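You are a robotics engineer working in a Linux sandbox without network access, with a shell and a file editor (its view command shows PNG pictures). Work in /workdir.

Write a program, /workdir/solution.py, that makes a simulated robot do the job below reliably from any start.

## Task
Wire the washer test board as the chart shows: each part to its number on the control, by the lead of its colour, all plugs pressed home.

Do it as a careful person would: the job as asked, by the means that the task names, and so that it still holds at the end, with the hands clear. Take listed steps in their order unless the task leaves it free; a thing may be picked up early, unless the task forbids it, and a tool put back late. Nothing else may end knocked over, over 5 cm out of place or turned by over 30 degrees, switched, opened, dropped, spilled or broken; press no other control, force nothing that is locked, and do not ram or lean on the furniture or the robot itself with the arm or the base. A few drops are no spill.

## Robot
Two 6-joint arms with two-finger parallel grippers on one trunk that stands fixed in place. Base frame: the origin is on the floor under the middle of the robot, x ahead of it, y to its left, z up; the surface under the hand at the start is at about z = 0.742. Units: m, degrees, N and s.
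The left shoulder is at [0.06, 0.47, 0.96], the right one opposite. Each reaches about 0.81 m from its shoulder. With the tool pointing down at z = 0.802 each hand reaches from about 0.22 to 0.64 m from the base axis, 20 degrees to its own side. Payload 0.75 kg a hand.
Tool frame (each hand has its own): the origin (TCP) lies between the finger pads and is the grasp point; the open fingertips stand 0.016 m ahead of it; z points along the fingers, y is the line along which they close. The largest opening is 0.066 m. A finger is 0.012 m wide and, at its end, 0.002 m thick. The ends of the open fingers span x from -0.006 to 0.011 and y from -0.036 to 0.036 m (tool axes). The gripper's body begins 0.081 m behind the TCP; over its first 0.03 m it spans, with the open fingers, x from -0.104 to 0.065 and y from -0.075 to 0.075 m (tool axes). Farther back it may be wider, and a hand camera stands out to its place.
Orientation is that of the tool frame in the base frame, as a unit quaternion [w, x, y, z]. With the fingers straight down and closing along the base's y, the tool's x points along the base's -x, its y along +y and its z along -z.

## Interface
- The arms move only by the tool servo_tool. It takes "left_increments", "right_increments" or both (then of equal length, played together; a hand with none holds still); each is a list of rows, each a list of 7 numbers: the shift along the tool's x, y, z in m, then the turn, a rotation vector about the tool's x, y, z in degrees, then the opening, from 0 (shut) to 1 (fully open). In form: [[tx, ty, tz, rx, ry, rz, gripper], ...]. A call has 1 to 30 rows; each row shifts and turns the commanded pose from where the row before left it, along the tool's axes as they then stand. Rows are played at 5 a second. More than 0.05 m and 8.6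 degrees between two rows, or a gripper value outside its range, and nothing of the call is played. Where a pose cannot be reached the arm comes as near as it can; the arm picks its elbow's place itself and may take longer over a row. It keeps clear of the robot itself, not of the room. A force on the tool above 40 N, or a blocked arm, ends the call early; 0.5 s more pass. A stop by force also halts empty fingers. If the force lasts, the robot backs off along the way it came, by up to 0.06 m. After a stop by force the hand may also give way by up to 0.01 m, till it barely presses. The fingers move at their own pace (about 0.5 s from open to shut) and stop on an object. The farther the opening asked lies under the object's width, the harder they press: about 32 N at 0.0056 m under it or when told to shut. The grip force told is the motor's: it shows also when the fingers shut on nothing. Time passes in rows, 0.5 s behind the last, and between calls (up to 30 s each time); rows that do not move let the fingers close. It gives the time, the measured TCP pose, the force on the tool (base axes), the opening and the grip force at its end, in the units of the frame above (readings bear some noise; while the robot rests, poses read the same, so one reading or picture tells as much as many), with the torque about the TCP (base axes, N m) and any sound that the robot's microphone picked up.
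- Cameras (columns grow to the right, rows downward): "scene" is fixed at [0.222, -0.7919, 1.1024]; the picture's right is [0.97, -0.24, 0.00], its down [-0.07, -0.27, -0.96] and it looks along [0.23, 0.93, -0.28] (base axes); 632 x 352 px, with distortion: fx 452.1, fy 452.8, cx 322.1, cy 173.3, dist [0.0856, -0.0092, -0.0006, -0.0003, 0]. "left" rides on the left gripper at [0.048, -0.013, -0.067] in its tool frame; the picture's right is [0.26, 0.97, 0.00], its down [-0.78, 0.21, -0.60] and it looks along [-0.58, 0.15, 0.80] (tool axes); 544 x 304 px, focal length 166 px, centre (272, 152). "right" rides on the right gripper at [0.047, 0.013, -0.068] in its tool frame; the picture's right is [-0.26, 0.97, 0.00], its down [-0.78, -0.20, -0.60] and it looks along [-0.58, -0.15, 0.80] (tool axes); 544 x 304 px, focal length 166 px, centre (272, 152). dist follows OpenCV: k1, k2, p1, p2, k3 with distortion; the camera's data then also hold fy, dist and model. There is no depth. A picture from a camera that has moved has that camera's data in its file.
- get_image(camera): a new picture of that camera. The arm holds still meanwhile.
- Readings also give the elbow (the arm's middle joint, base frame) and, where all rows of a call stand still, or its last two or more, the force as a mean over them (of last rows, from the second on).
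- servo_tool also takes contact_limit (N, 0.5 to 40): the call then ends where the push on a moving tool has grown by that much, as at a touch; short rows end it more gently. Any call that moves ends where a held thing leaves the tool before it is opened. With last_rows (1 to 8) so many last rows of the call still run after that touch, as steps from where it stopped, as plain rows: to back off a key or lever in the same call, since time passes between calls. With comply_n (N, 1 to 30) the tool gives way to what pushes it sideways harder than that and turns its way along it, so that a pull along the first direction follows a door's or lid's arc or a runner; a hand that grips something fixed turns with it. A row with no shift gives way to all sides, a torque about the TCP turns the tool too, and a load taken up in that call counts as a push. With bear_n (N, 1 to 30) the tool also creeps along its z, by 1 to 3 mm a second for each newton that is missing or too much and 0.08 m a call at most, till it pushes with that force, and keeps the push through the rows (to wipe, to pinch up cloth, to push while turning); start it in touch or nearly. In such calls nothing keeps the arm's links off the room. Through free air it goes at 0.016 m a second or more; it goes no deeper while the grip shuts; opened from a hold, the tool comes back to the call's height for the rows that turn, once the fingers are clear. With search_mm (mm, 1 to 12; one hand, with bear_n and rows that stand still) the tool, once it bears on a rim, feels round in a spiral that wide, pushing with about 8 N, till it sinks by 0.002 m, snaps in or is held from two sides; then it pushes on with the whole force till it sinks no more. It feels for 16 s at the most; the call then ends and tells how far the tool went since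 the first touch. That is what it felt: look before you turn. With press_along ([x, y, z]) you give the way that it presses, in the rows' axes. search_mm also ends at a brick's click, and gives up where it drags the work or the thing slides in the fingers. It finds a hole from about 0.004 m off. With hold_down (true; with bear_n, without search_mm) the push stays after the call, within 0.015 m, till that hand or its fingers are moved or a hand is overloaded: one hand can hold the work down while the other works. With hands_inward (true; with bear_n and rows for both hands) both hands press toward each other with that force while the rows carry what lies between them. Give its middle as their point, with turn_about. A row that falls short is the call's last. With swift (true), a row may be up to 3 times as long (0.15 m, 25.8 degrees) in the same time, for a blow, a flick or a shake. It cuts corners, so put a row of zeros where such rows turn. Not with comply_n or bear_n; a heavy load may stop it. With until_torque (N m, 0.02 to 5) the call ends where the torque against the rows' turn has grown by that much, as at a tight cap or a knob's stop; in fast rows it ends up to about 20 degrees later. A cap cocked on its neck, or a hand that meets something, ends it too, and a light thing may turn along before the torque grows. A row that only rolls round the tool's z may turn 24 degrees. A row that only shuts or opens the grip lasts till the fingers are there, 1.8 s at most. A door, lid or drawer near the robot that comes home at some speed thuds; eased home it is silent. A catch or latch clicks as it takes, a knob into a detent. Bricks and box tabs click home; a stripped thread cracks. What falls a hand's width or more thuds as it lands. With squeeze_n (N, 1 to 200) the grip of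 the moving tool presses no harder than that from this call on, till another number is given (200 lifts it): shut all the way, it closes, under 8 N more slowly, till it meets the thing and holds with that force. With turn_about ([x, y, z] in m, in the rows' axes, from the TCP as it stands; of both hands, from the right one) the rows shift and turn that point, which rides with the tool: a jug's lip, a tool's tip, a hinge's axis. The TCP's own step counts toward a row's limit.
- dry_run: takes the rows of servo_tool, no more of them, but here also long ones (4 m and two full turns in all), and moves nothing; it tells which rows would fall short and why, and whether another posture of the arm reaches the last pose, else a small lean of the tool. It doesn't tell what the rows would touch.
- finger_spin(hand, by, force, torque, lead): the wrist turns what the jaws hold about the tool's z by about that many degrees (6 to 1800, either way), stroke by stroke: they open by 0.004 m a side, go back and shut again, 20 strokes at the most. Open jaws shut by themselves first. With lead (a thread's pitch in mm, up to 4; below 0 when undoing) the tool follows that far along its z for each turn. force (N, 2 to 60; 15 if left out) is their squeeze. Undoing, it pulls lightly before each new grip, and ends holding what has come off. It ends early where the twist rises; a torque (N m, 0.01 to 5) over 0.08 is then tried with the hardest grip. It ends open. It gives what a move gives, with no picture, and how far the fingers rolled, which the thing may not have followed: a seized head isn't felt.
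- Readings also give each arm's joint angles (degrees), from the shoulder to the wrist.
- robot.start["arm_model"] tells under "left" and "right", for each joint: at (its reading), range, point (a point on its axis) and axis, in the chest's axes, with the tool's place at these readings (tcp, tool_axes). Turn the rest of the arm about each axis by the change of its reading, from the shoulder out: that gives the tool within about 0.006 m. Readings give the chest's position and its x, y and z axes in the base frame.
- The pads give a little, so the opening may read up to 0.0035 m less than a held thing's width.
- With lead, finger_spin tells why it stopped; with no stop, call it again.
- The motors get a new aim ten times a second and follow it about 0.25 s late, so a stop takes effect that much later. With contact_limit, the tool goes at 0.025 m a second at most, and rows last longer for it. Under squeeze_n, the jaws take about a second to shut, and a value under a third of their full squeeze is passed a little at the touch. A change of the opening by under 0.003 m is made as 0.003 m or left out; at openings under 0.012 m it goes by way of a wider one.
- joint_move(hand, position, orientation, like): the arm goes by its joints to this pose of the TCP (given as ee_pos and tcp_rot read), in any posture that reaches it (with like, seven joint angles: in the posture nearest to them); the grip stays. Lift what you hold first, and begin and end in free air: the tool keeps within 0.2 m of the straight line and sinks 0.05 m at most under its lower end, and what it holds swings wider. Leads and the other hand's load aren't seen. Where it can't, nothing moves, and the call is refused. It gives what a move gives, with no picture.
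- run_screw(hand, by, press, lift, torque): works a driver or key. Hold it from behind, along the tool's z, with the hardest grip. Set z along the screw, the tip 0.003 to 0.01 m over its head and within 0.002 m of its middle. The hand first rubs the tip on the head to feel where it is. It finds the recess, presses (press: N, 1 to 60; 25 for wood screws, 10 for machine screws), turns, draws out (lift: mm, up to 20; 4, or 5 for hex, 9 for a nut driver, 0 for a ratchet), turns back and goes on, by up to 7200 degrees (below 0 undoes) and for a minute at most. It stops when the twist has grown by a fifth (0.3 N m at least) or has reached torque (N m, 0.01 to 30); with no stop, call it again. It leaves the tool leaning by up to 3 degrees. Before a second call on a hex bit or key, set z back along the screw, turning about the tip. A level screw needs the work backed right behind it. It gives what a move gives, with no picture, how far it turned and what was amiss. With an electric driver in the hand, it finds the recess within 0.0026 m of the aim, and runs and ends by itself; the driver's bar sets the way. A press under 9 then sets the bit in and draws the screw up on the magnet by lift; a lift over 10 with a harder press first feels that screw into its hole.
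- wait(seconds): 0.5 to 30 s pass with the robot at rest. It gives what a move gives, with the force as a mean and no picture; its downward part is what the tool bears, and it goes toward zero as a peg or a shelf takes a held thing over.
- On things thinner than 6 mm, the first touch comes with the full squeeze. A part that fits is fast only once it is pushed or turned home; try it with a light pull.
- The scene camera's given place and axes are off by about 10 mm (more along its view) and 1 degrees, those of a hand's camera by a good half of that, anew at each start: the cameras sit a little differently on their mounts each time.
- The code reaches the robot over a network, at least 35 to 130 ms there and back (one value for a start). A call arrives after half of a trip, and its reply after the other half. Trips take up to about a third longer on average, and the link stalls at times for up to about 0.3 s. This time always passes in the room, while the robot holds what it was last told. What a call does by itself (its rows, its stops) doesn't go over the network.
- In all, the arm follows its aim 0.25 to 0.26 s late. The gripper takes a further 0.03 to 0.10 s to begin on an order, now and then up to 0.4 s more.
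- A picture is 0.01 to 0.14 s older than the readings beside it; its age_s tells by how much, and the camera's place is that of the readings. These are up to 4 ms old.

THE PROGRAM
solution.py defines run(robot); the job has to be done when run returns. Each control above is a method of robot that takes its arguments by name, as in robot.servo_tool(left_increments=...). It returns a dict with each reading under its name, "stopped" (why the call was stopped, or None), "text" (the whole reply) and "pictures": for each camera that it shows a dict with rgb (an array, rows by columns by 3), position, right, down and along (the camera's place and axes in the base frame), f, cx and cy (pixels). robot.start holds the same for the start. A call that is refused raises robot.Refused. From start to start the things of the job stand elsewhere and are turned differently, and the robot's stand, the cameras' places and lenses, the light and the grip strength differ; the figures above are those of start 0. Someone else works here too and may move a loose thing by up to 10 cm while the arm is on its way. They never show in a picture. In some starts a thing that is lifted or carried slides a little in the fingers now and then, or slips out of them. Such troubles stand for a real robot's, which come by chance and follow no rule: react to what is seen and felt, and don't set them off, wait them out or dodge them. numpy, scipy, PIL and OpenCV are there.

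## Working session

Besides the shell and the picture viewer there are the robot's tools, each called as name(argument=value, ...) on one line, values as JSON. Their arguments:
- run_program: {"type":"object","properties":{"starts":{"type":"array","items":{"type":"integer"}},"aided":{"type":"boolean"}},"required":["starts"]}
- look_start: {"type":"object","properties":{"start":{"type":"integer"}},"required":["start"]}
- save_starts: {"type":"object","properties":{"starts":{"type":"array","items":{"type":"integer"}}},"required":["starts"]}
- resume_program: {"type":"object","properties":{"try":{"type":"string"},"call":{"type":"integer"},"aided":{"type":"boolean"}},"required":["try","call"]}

Start 0 reads:
time: 0.0
left_ee_pos: [0.3326, 0.3182, 1.0533]
left_tcp_rot: [-0.007, 0.001, 1.0, 0.004]
left_contact_force: [-0.1, -0.2, -0.4]
left_ft_torque: [-0.01, -0.02, 0.01]
left_finger_gap: 0.066
left_gripper_force: 0.0
left_joint angles: [29.2, -8.2, 0.0, 100.6, 0.0, 88.7, 29.0]
left_elbow: [0.0739, 0.4619, 1.2651]
right_ee_pos: [0.3437, -0.0712, 0.9654]
right_tcp_rot: [-0.007, -0.004, 1.0, -0.009]
right_contact_force: [-0.1, 0.3, 0.3]
right_ft_torque: [-0.05, 0.0, 0.0]
right_finger_gap: 0.066
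right_gripper_force: 0.1
right_joint angles: [54.5, 28.5, 0.0, 67.2, 0.1, 85.6, 53.9]
right_elbow: [0.1742, -0.3109, 1.1951]
chest position: [0.0, -0.0, 0.96]
chest axes: [[1.0, 0.0, 0.0], [0.0, 1.0, 0.0], [0.0, 0.0, 1.0]]
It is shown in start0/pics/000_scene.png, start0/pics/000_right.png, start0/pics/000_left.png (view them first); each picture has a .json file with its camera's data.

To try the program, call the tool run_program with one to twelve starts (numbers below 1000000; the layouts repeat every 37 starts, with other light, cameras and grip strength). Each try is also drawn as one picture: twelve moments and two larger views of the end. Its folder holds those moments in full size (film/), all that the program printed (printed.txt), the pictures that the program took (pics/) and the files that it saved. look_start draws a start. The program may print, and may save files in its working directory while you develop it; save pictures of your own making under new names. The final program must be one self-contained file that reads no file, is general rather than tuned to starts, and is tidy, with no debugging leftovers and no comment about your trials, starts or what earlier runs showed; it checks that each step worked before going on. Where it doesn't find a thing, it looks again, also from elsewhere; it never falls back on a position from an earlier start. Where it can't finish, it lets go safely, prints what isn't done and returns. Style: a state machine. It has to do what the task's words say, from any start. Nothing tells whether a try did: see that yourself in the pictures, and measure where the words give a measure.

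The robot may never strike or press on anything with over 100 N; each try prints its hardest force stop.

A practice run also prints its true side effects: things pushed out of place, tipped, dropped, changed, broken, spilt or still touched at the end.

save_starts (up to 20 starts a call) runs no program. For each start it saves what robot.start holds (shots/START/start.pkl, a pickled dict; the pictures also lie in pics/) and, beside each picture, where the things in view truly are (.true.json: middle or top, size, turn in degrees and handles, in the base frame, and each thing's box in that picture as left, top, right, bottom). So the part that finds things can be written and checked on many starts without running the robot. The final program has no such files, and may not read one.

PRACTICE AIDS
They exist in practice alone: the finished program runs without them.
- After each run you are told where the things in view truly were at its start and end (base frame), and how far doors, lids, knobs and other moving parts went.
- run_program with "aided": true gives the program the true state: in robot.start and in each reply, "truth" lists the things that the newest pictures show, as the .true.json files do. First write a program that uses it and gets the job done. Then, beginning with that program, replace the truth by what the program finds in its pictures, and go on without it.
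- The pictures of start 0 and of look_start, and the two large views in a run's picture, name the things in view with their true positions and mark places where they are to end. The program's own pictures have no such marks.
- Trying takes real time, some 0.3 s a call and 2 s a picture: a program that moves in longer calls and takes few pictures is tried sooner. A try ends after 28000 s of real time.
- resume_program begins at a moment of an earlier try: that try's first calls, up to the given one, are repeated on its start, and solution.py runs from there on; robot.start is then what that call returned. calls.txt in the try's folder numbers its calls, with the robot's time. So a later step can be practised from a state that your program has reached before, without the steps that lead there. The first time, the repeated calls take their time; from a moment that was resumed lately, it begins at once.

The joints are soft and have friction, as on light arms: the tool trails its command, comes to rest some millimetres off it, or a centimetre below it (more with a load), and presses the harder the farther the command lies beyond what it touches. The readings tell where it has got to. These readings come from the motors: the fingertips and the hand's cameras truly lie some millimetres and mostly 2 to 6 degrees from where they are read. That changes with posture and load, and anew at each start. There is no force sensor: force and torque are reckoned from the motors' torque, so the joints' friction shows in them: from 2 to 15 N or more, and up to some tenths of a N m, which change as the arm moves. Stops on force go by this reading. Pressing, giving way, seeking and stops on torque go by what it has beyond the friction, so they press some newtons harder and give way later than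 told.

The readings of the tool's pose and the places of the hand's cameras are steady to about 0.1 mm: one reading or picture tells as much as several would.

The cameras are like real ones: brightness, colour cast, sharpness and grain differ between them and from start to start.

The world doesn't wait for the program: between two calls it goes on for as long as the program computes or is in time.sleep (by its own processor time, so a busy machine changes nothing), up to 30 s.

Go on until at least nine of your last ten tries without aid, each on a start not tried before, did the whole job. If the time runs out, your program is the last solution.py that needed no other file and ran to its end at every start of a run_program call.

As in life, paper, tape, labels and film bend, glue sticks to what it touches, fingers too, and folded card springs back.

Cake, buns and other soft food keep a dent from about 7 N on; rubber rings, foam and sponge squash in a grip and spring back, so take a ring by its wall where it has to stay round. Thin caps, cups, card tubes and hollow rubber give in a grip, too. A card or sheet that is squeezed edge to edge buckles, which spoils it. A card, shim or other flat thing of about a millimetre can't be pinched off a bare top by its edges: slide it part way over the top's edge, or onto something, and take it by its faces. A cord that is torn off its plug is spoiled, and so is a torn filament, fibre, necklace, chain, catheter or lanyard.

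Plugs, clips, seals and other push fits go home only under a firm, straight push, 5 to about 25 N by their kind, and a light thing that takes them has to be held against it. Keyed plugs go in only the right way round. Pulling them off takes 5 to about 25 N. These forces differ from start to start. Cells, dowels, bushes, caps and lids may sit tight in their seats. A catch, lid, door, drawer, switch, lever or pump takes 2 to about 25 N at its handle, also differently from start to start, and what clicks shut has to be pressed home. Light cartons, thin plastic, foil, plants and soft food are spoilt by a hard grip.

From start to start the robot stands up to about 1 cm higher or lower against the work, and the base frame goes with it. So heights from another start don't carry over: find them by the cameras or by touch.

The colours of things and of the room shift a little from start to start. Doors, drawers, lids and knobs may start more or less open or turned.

```bash
cd /workdir; ls -laR . | head -50; cat start0/pics/*.json; nproc; free -g; python3 -c "import cv2, scipy, numpy; print(cv2.__version__, scipy.__version__, numpy.__version__)"
```

```text
.:
total 16
drwxr-xr-x  4 agent agent 4096 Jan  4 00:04 .
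drwxr-xr-x 22 root  root  4096 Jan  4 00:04 ..
drwxr-xr-x  2 agent agent 4096 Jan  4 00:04 pics
drwxr-xr-x  3 agent agent 4096 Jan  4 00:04 start0

./pics:
total 8
drwxr-xr-x 2 agent agent 4096 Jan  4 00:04 .
drwxr-xr-x 4 agent agent 4096 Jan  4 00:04 ..

./start0:
total 12
drwxr-xr-x 3 agent agent 4096 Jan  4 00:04 .
drwxr-xr-x 4 agent agent 4096 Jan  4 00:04 ..
drwxr-xr-x 2 agent agent 4096 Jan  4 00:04 pics

./start0/pics:
total 892
drwxr-xr-x 2 agent agent   4096 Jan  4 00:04 .
drwxr-xr-x 3 agent agent   4096 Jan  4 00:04 ..
-rw-r--r-- 1 agent agent    197 Jan  1  1970 000_left.json
-rw-r--r-- 1 agent agent 253096 Jan  1  1970 000_left.png
-rw-r--r-- 1 agent agent    201 Jan  1  1970 000_right.json
-rw-r--r-- 1 agent agent 277287 Jan  1  1970 000_right.png
-rw-r--r-- 1 agent agent    278 Jan  1  1970 000_scene.json
-rw-r--r-- 1 agent agent 358579 Jan  1  1970 000_scene.png
{"position": [0.2856, 0.3047, 1.1197], "right": [-0.2566, 0.9664, 0.0138], "down": [0.7838, 0.1997, 0.5881], "along": [0.5656, 0.1617, -0.8087], "f": 166.3, "cx": 272.0, "cy": 152.0, "age_s": 0.09}{"position": [0.2974, -0.0578, 1.0334], "right": [0.2446, 0.9694, -0.0195], "down": [0.7861, -0.1865, 0.5893], "along": [0.5677, -0.1595, -0.8077], "f": 166.3, "cx": 272.0, "cy": 152.0, "age_s": 0.116}{"position": [0.222, -0.7919, 1.1024], "right": [0.9715, -0.2369, 0.0], "down": [-0.0666, -0.2729, -0.9597], "along": [0.2274, 0.9324, -0.2809], "f": 452.1, "cx": 322.1, "cy": 173.3, "fy": 452.8, "dist": [0.0856, -0.0092, -0.0006, -0.0003, 0], "model": "radial", "age_s": 0.113}2
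               total        used        free      shared  buff/cache   available
Mem:               3           0           3           0           0           3
Swap:              0           0           0
4.12.0 1.16.1 2.3.5
```

View /workdir/start0/pics/000_scene.png

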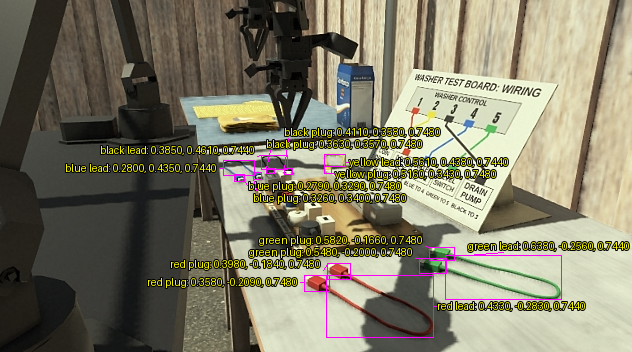

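View /workdir/start0/pics/000_right.png

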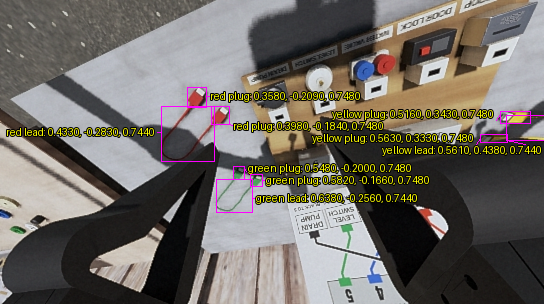

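View /workdir/start0/pics/000_left.png

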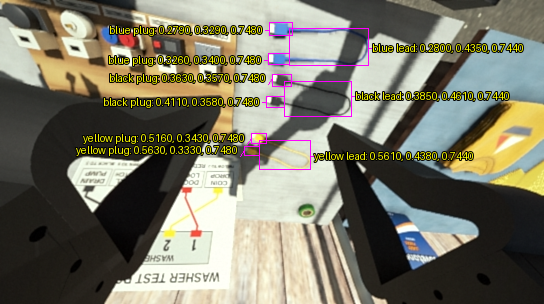

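save_starts(starts=[0,1,2,3,4,5,6,7,8,9,10,11,12,13,14,15,16,17,18,19])

```text
shots/0: start.pkl, pics/000_scene.true.json, pics/000_right.true.json, pics/000_left.true.json
shots/1: start.pkl, pics/000_scene.true.json, pics/000_right.true.json, pics/000_left.true.json
shots/2: start.pkl, pics/000_scene.true.json, pics/000_right.true.json, pics/000_left.true.json
shots/3: start.pkl, pics/000_scene.true.json, pics/000_right.true.json, pics/000_left.true.json
shots/4: start.pkl, pics/000_scene.true.json, pics/000_right.true.json, pics/000_left.true.json
shots/5: start.pkl, pics/000_scene.true.json, pics/000_right.true.json, pics/000_left.true.json
shots/6: start.pkl, pics/000_scene.true.json, pics/000_right.true.json, pics/000_left.true.json
shots/7: start.pkl, pics/000_scene.true.json, pics/000_right.true.json, pics/000_left.true.json
shots/8: start.pkl, pics/000_scene.true.json, pics/000_right.true.json, pics/000_left.true.json
shots/9: start.pkl, pics/000_scene.true.json, pics/000_right.true.json, pics/000_left.true.json
shots/10: start.pkl, pics/000_scene.true.json, pics/000_right.true.json, pics/000_left.true.json
shots/11: start.pkl, pics/000_scene.true.json, pics/000_right.true.json, pics/000_left.true.json
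shots/12: start.pkl, pics/000_scene.true.json, pics/000_right.true.json, pics/000_left.true.json
shots/13: start.pkl, pics/000_scene.true.json, pics/000_right.true.json, pics/000_left.true.json
shots/14: start.pkl, pics/000_scene.true.json, pics/000_right.true.json, pics/000_left.true.json
shots/15: start.pkl, pics/000_scene.true.json, pics/000_right.true.json, pics/000_left.true.json
shots/16: start.pkl, pics/000_scene.true.json, pics/000_right.true.json, pics/000_left.true.json
shots/17: start.pkl, pics/000_scene.true.json, pics/000_right.true.json, pics/000_left.true.json
shots/18: start.pkl, pics/000_scene.true.json, pics/000_right.true.json, pics/000_left.true.json
shots/19: start.pkl, pics/000_scene.true.json, pics/000_right.true.json, pics/000_left.true.json
```

```bash
cd /workdir; ls -R shots/0; for c in scene right left; do cat shots/0/pics/000_$c.true.json; echo; done; python3 -c "
import pickle,pprint
d=pickle.load(open('shots/0/start.pkl','rb'))
for k,v in d.items():
    if k=='pictures':
        for c,p in v.items():
            print(c,{a:(b if a!='rgb' else b.shape) for a,b in p.items()})
    else: print(k); pprint.pprint(v,width=200)
"
```

```text
shots/0:
pics
start.pkl

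shots/0/pics:
000_left.json
000_left.png
000_left.true.json
000_right.json
000_right.png
000_right.true.json
000_scene.json
000_scene.png
000_scene.true.json
{"time_s": 0.0, "things": [{"name": "yellow lead", "centre": [0.561, 0.438, 0.744], "corners": [[0.52, 0.362, 0.748], [0.567, 0.352, 0.748], [0.593, 0.496, 0.744], [0.555, 0.505, 0.744]], "top_z": 0.748, "box": [324, 154, 345, 166]}, {"name": "yellow plug", "centre": [0.516, 0.343, 0.748], "size": [0.018, 0.012, 0.041], "yaw": 168.0, "tilt": 90, "foot_top_z": [0.742, 0.754], "box": [324, 166, 331, 173]}, {"name": "yellow plug", "centre": [0.563, 0.333, 0.748], "size": [0.018, 0.012, 0.041], "yaw": 168.0, "tilt": 90, "foot_top_z": [0.742, 0.754]}, {"name": "red lead", "centre": [0.433, -0.283, 0.744], "corners": [[0.368, -0.226, 0.748], [0.455, -0.348, 0.744], [0.481, -0.33, 0.744], [0.409, -0.2, 0.748]], "top_z": 0.748, "box": [326, 275, 433, 337]}, {"name": "red plug", "centre": [0.358, -0.209, 0.748], "size": [0.018, 0.012, 0.041], "yaw": 32.0, "tilt": 90, "foot_top_z": [0.742, 0.754], "box": [304, 275, 329, 291]}, {"name": "red plug", "centre": [0.398, -0.184, 0.748], "size": [0.018, 0.012, 0.041], "yaw": 32.0, "tilt": 90, "foot_top_z": [0.742, 0.754], "box": [327, 263, 350, 279]}, {"name": "blue lead", "centre": [0.28, 0.435, 0.744], "corners": [[0.249, 0.495, 0.744], [0.275, 0.348, 0.748], [0.322, 0.359, 0.748], [0.282, 0.506, 0.744]], "top_z": 0.748, "box": [223, 160, 254, 175]}, {"name": "blue plug", "centre": [0.279, 0.329, 0.748], "size": [0.018, 0.012, 0.041], "yaw": -167.0, "tilt": 90, "foot_top_z": [0.742, 0.754], "box": [234, 174, 244, 181]}, {"name": "blue plug", "centre": [0.326, 0.34, 0.748], "size": [0.018, 0.012, 0.041], "yaw": -167.0, "tilt": 90, "foot_top_z": [0.742, 0.754], "box": [253, 172, 261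, 179]}, {"name": "green lead", "centre": [0.638, -0.256, 0.744], "corners": [[0.562, -0.214, 0.748], [0.673, -0.314, 0.744], [0.697, -0.286, 0.744], [0.596, -0.18, 0.748]], "top_z": 0.748, "box": [445, 255, 561, 299]}, {"name": "green plug", "centre": [0.548, -0.2, 0.748], "size": [0.018, 0.012, 0.041], "yaw": 45.0, "tilt": 90, "foot_top_z": [0.742, 0.754], "box": [419, 258, 446, 273]}, {"name": "green plug", "centre": [0.582, -0.166, 0.748], "size": [0.018, 0.012, 0.041], "yaw": 45.0, "tilt": 90, "foot_top_z": [0.742, 0.754], "box": [429, 247, 454, 260]}, {"name": "black lead", "centre": [0.385, 0.461, 0.744], "corners": [[0.363, 0.376, 0.748], [0.41, 0.377, 0.748], [0.398, 0.532, 0.744], [0.365, 0.528, 0.744]], "top_z": 0.748, "box": [261, 155, 287, 169]}, {"name": "black plug", "centre": [0.363, 0.357, 0.748], "size": [0.018, 0.012, 0.041], "yaw": -179.0, "tilt": 90, "foot_top_z": [0.742, 0.754], "box": [266, 168, 274, 173]}, {"name": "black plug", "centre": [0.411, 0.358, 0.748], "size": [0.018, 0.012, 0.041], "yaw": -179.0, "tilt": 90, "foot_top_z": [0.742, 0.754], "box": [284, 168, 292, 174]}]}
{"time_s": 0.0, "things": [{"name": "yellow lead", "centre": [0.561, 0.438, 0.744], "corners": [[0.52, 0.362, 0.748], [0.567, 0.352, 0.748], [0.593, 0.496, 0.744], [0.555, 0.505, 0.744]], "top_z": 0.748, "box": [506, 115, 544, 140]}, {"name": "yellow plug", "centre": [0.516, 0.343, 0.748], "size": [0.018, 0.012, 0.041], "yaw": 168.0, "tilt": 90, "foot_top_z": [0.742, 0.754], "box": [500, 111, 530, 123]}, {"name": "yellow plug", "centre": [0.563, 0.333, 0.748], "size": [0.018, 0.012, 0.041], "yaw": 168.0, "tilt": 90, "foot_top_z": [0.742, 0.754], "box": [480, 134, 507, 142]}, {"name": "red lead", "centre": [0.433, -0.283, 0.744], "corners": [[0.368, -0.226, 0.748], [0.455, -0.348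, 0.744], [0.481, -0.33, 0.744], [0.409, -0.2, 0.748]], "top_z": 0.748, "box": [161, 106, 214, 161]}, {"name": "red plug", "centre": [0.358, -0.209, 0.748], "size": [0.018, 0.012, 0.041], "yaw": 32.0, "tilt": 90, "foot_top_z": [0.742, 0.754], "box": [187, 87, 206, 107]}, {"name": "red plug", "centre": [0.398, -0.184, 0.748], "size": [0.018, 0.012, 0.041], "yaw": 32.0, "tilt": 90, "foot_top_z": [0.742, 0.754], "box": [211, 106, 229, 124]}, {"name": "blue lead", "centre": [0.28, 0.435, 0.744], "corners": [[0.249, 0.495, 0.744], [0.275, 0.348, 0.748], [0.322, 0.359, 0.748], [0.282, 0.506, 0.744]], "top_z": 0.748}, {"name": "blue plug", "centre": [0.279, 0.329, 0.748], "size": [0.018, 0.012, 0.041], "yaw": -167.0, "tilt": 90, "foot_top_z": [0.742, 0.754]}, {"name": "blue plug", "centre": [0.326, 0.34, 0.748], "size": [0.018, 0.012, 0.041], "yaw": -167.0, "tilt": 90, "foot_top_z": [0.742, 0.754]}, {"name": "green lead", "centre": [0.638, -0.256, 0.744], "corners": [[0.562, -0.214, 0.748], [0.673, -0.314, 0.744], [0.697, -0.286, 0.744], [0.596, -0.18, 0.748]], "top_z": 0.748, "box": [216, 179, 252, 212]}, {"name": "green plug", "centre": [0.548, -0.2, 0.748], "size": [0.018, 0.012, 0.041], "yaw": 45.0, "tilt": 90, "foot_top_z": [0.742, 0.754], "box": [233, 166, 244, 179]}, {"name": "green plug", "centre": [0.582, -0.166, 0.748], "size": [0.018, 0.012, 0.041], "yaw": 45.0, "tilt": 90, "foot_top_z": [0.742, 0.754], "box": [250, 174, 262, 186]}, {"name": "black lead", "centre": [0.385, 0.461, 0.744], "corners": [[0.363, 0.376, 0.748], [0.41, 0.377, 0.748], [0.398, 0.532, 0.744], [0.365, 0.528, 0.744]], "top_z": 0.748}, {"name": "black plug", "centre": [0.363, 0.357, 0.748], "size": [0.018, 0.012, 0.041], "yaw": -179.0, "tilt": 90, "foot_top_z": [0.742, 0.754]}, {"name": "black plug",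 "centre": [0.411, 0.358, 0.748], "size": [0.018, 0.012, 0.041], "yaw": -179.0, "tilt": 90, "foot_top_z": [0.742, 0.754]}]}
{"time_s": 0.0, "things": [{"name": "yellow lead", "centre": [0.561, 0.438, 0.744], "corners": [[0.52, 0.362, 0.748], [0.567, 0.352, 0.748], [0.593, 0.496, 0.744], [0.555, 0.505, 0.744]], "top_z": 0.748, "box": [259, 140, 310, 169]}, {"name": "yellow plug", "centre": [0.516, 0.343, 0.748], "size": [0.018, 0.012, 0.041], "yaw": 168.0, "tilt": 90, "foot_top_z": [0.742, 0.754], "box": [251, 133, 266, 143]}, {"name": "yellow plug", "centre": [0.563, 0.333, 0.748], "size": [0.018, 0.012, 0.041], "yaw": 168.0, "tilt": 90, "foot_top_z": [0.742, 0.754], "box": [244, 146, 259, 155]}, {"name": "red lead", "centre": [0.433, -0.283, 0.744], "corners": [[0.368, -0.226, 0.748], [0.455, -0.348, 0.744], [0.481, -0.33, 0.744], [0.409, -0.2, 0.748]], "top_z": 0.748}, {"name": "red plug", "centre": [0.358, -0.209, 0.748], "size": [0.018, 0.012, 0.041], "yaw": 32.0, "tilt": 90, "foot_top_z": [0.742, 0.754]}, {"name": "red plug", "centre": [0.398, -0.184, 0.748], "size": [0.018, 0.012, 0.041], "yaw": 32.0, "tilt": 90, "foot_top_z": [0.742, 0.754]}, {"name": "blue lead", "centre": [0.28, 0.435, 0.744], "corners": [[0.249, 0.495, 0.744], [0.275, 0.348, 0.748], [0.322, 0.359, 0.748], [0.282, 0.506, 0.744]], "top_z": 0.748, "box": [289, 28, 368, 65]}, {"name": "blue plug", "centre": [0.279, 0.329, 0.748], "size": [0.018, 0.012, 0.041], "yaw": -167.0, "tilt": 90, "foot_top_z": [0.742, 0.754], "box": [269, 22, 292, 35]}, {"name": "blue plug", "centre": [0.326, 0.34, 0.748], "size": [0.018, 0.012, 0.041], "yaw": -167.0, "tilt": 90, "foot_top_z": [0.742, 0.754], "box": [268, 53, 289, 64]}, {"name": "green lead", "centre": [0.638, -0.256, 0.744], "corners": [[0.562, -0.214, 0.748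], [0.673, -0.314, 0.744], [0.697, -0.286, 0.744], [0.596, -0.18, 0.748]], "top_z": 0.748}, {"name": "green plug", "centre": [0.548, -0.2, 0.748], "size": [0.018, 0.012, 0.041], "yaw": 45.0, "tilt": 90, "foot_top_z": [0.742, 0.754]}, {"name": "green plug", "centre": [0.582, -0.166, 0.748], "size": [0.018, 0.012, 0.041], "yaw": 45.0, "tilt": 90, "foot_top_z": [0.742, 0.754]}, {"name": "black lead", "centre": [0.385, 0.461, 0.744], "corners": [[0.363, 0.376, 0.748], [0.41, 0.377, 0.748], [0.398, 0.532, 0.744], [0.365, 0.528, 0.744]], "top_z": 0.748, "box": [284, 81, 351, 116]}, {"name": "black plug", "centre": [0.363, 0.357, 0.748], "size": [0.018, 0.012, 0.041], "yaw": -179.0, "tilt": 90, "foot_top_z": [0.742, 0.754], "box": [272, 74, 291, 86]}, {"name": "black plug", "centre": [0.411, 0.358, 0.748], "size": [0.018, 0.012, 0.041], "yaw": -179.0, "tilt": 90, "foot_top_z": [0.742, 0.754], "box": [266, 96, 284, 107]}]}
stopped
None
text
('time: 0.0\n'
 'left_ee_pos: [0.3326, 0.3182, 1.0533]\n'
 'left_tcp_rot: [-0.007, 0.001, 1.0, 0.004]\n'
 'left_contact_force: [-0.1, -0.2, -0.4]\n'
 'left_ft_torque: [-0.01, -0.02, 0.01]\n'
 'left_finger_gap: 0.066\n'
 'left_gripper_force: 0.0\n'
 'left_joint angles: [29.2, -8.2, 0.0, 100.6, 0.0, 88.7, 29.0]\n'
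 'left_elbow: [0.0739, 0.4619, 1.2651]\n'
 'right_ee_pos: [0.3437, -0.0712, 0.9654]\n'
 'right_tcp_rot: [-0.007, -0.004, 1.0, -0.009]\n'
 'right_contact_force: [-0.1, 0.3, 0.3]\n'
 'right_ft_torque: [-0.05, 0.0, 0.0]\n'
 'right_finger_gap: 0.066\n'
 'right_gripper_force: 0.1\n'
 'right_joint angles: [54.5, 28.5, 0.0, 67.2, 0.1, 85.6, 53.9]\n'
 'right_elbow: [0.1742, -0.3109, 1.1951]\n'
 'chest position: [0.0, -0.0, 0.96]\n'
 'chest axes: [[1.0, 0.0, 0.0], [0.0, 1.0, 0.0], [0.0, 0.0, 1.0]]')
time
0.0
left_ee_pos
[0.3326, 0.3182, 1.0533]
left_tcp_rot
[-0.007, 0.001, 1.0, 0.004]
left_contact_force
[-0.1, -0.2, -0.4]
left_ft_torque
[-0.01, -0.02, 0.01]
left_finger_gap
0.066
left_gripper_force
0.0
left_joint angles
[29.2, -8.2, 0.0, 100.6, 0.0, 88.7, 29.0]
left_elbow
[0.0739, 0.4619, 1.2651]
right_ee_pos
[0.3437, -0.0712, 0.9654]
right_tcp_rot
[-0.007, -0.004, 1.0, -0.009]
right_contact_force
[-0.1, 0.3, 0.3]
right_ft_torque
[-0.05, 0.0, 0.0]
right_finger_gap
0.066
right_gripper_force
0.1
right_joint angles
[54.5, 28.5, 0.0, 67.2, 0.1, 85.6, 53.9]
right_elbow
[0.1742, -0.3109, 1.1951]
chest position
[0.0, -0.0, 0.96]
chest axes
[[1.0, 0.0, 0.0], [0.0, 1.0, 0.0], [0.0, 0.0, 1.0]]
scene {'position': array([ 0.222 , -0.7919,  1.1024]), 'right': array([ 0.9715, -0.2369,  0.    ]), 'down': array([-0.0666, -0.2729, -0.9597]), 'along': array([ 0.2274,  0.9324, -0.2809]), 'f': 452.1, 'cx': 322.1, 'cy': 173.3, 'fy': 452.8, 'dist': array([ 0.0856, -0.0092, -0.0006, -0.0003,  0.    ]), 'model': 'radial', 'age_s': 0.113, 'rgb': (352, 632, 3)}
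right {'position': array([ 0.2974, -0.0578,  1.0334]), 'right': array([ 0.2446,  0.9694, -0.0195]), 'down': array([ 0.7861, -0.1865,  0.5893]), 'along': array([ 0.5677, -0.1595, -0.8077]), 'f': 166.3, 'cx': 272.0, 'cy': 152.0, 'age_s': 0.116, 'rgb': (304, 544, 3)}
left {'position': array([0.2856, 0.3047, 1.1197]), 'right': array([-0.2566,  0.9664,  0.0138]), 'down': array([0.7838, 0.1997, 0.5881]), 'along': array([ 0.5656,  0.1617, -0.8087]), 'f': 166.3, 'cx': 272.0, 'cy': 152.0, 'age_s': 0.09, 'rgb': (304, 544, 3)}
arm_model
{'left': {'at': [29.16, -8.25, 0.0, 100.6, -0.02, 88.68, 29.02],
          'axis': [[0.0, 0.0, -1.0], [0.4872, 0.8733, 0.0], [0.0, 0.0, 0.0], [0.4872, 0.8733, 0.0], [-0.8725, 0.4868, 0.0411], [0.4872, 0.8733, 0.0003], [0.0155, -0.009, 0.9998]],
          'point': [[0.06, 0.47, -0.0481], [0.06, 0.47, 0.0], [0.06, 0.47, 0.0], [0.0739, 0.4623, 0.3054], [0.2484, 0.3649, 0.2972], [0.3356, 0.3162, 0.2931], [0.334, 0.3172, 0.1884]],
          'range': [[-175.0, 175.0], [-104.0, 70.0], [0.0, 0.0], [2.0, 178.0], [-175.0, 175.0], [-105.0, 126.0], [-175.0, 175.0]],
          'slides': [False, False, False, False, False, False, False],
          'tcp': [0.3326, 0.318, 0.0934],
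          'tool_axes': [[-0.9999, 0.0016, 0.0148], [0.0017, 1.0, 0.009], [-0.0148, 0.009, -0.9999]]},
 'right': {'at': [54.53, 28.53, 0.0, 67.23, 0.12, 85.58, 53.94],
           'axis': [[0.0, 0.0, 1.0], [-0.8144, 0.5803, 0.0], [0.0, 0.0, 0.0], [-0.8144, 0.5803, 0.0], [0.5774, 0.8103, -0.1005], [-0.8143, 0.5805, 0.0021], [-0.0153, -0.0179, -0.9997]],
           'point': [[0.06, -0.47, -0.048], [0.06, -0.47, 0.0], [0.06, -0.47, 0.0], [0.1735, -0.3107, 0.2351], [0.289, -0.1486, 0.215], [0.3467, -0.0676, 0.205], [0.3451, -0.0695, 0.1003]],
           'range': [[-175.0, 175.0], [-104.0, 70.0], [0.0, 0.0], [2.0, 178.0], [-175.0, 175.0], [-105.0, 126.0], [-175.0, 175.0]],
           'slides': [False, False, False, False, False, False, False],
           'tcp': [0.3437, -0.0712, 0.0053],
           'tool_axes': [[-0.9999, -0.0091, 0.0147], [-0.0093, 0.9998, -0.0178], [-0.0145, -0.0179, -0.9997]]}}
```

save_starts(starts=[20,21,22,23,24,25,26,27,28,29,30,31,32,33,34,35,36,37,38,39])

```text
shots/20: start.pkl, pics/000_scene.true.json, pics/000_right.true.json, pics/000_left.true.json
shots/21: start.pkl, pics/000_scene.true.json, pics/000_right.true.json, pics/000_left.true.json
shots/22: start.pkl, pics/000_scene.true.json, pics/000_right.true.json, pics/000_left.true.json
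shots/23: start.pkl, pics/000_scene.true.json, pics/000_right.true.json, pics/000_left.true.json
shots/24: start.pkl, pics/000_scene.true.json, pics/000_right.true.json, pics/000_left.true.json
shots/25: start.pkl, pics/000_scene.true.json, pics/000_right.true.json, pics/000_left.true.json
shots/26: start.pkl, pics/000_scene.true.json, pics/000_right.true.json, pics/000_left.true.json
shots/27: start.pkl, pics/000_scene.true.json, pics/000_right.true.json, pics/000_left.true.json
shots/28: start.pkl, pics/000_scene.true.json, pics/000_right.true.json, pics/000_left.true.json
shots/29: start.pkl, pics/000_scene.true.json, pics/000_right.true.json, pics/000_left.true.json
shots/30: start.pkl, pics/000_scene.true.json, pics/000_right.true.json, pics/000_left.true.json
shots/31: start.pkl, pics/000_scene.true.json, pics/000_right.true.json, pics/000_left.true.json
shots/32: start.pkl, pics/000_scene.true.json, pics/000_right.true.json, pics/000_left.true.json
shots/33: start.pkl, pics/000_scene.true.json, pics/000_right.true.json, pics/000_left.true.json
shots/34: start.pkl, pics/000_scene.true.json, pics/000_right.true.json, pics/000_left.true.json
shots/35: start.pkl, pics/000_scene.true.json, pics/000_right.true.json, pics/000_left.true.json
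shots/36: start.pkl, pics/000_scene.true.json, pics/000_right.true.json, pics/000_left.true.json
shots/37: start.pkl, pics/000_scene.true.json, pics/000_right.true.json, pics/000_left.true.json
shots/38: start.pkl, pics/000_scene.true.json, pics/000_right.true.json, pics/000_left.true.json
shots/39: start.pkl, pics/000_scene.true.json, pics/000_right.true.json, pics/000_left.true.json
```

```bash
cd /workdir; mkdir -p dev view; cat > dev/mont.py <<'E'
import cv2,sys,numpy as np
def mont(files,out,cols=2,scale=1.0,crop=None):
    ims=[]
    for f in files:
        im=cv2.imread(f) if isinstance(f,str) else f
        if crop: im=im[crop[1]:crop[3],crop[0]:crop[2]]
        im=cv2.resize(im,None,fx=scale,fy=scale,interpolation=cv2.INTER_CUBIC)
        if isinstance(f,str): cv2.putText(im,f[-28:],(2,12),0,0.4,(0,255,255),1)
        ims.append(im)
    h=max(i.shape[0] for i in ims);w=max(i.shape[1] for i in ims)
    rows=(len(ims)+cols-1)//cols
    M=np.zeros((rows*h,cols*w,3),np.uint8)
    for k,i in enumerate(ims):
        if i.ndim==2: i=cv2.cvtColor(i,cv2.COLOR_GRAY2BGR)
        M[k//cols*h:k//cols*h+i.shape[0],k%cols*w:k%cols*w+i.shape[1]]=i
    cv2.imwrite(out,M)
if __name__=='__main__':
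    out=sys.argv[1];cols=int(sys.argv[2]);sc=float(sys.argv[3]);fs=sys.argv[4:]
    crop=None
    if ',' in fs[0]: crop=[int(v) for v in fs[0].split(',')];fs=fs[1:]
    mont(fs,out,cols,sc,crop)
E
python3 dev/mont.py view/a.png 1 2.5 shots/0/pics/000_scene.png
python3 dev/mont.py view/b.png 1 2.5 shots/0/pics/000_right.png shots/0/pics/000_left.png
python3 dev/mont.py view/c.png 3 1 shots/{1,2,3,4,5,6,7,8,9,10,11,12}/pics/000_scene.png
```

```text
(no output)
```

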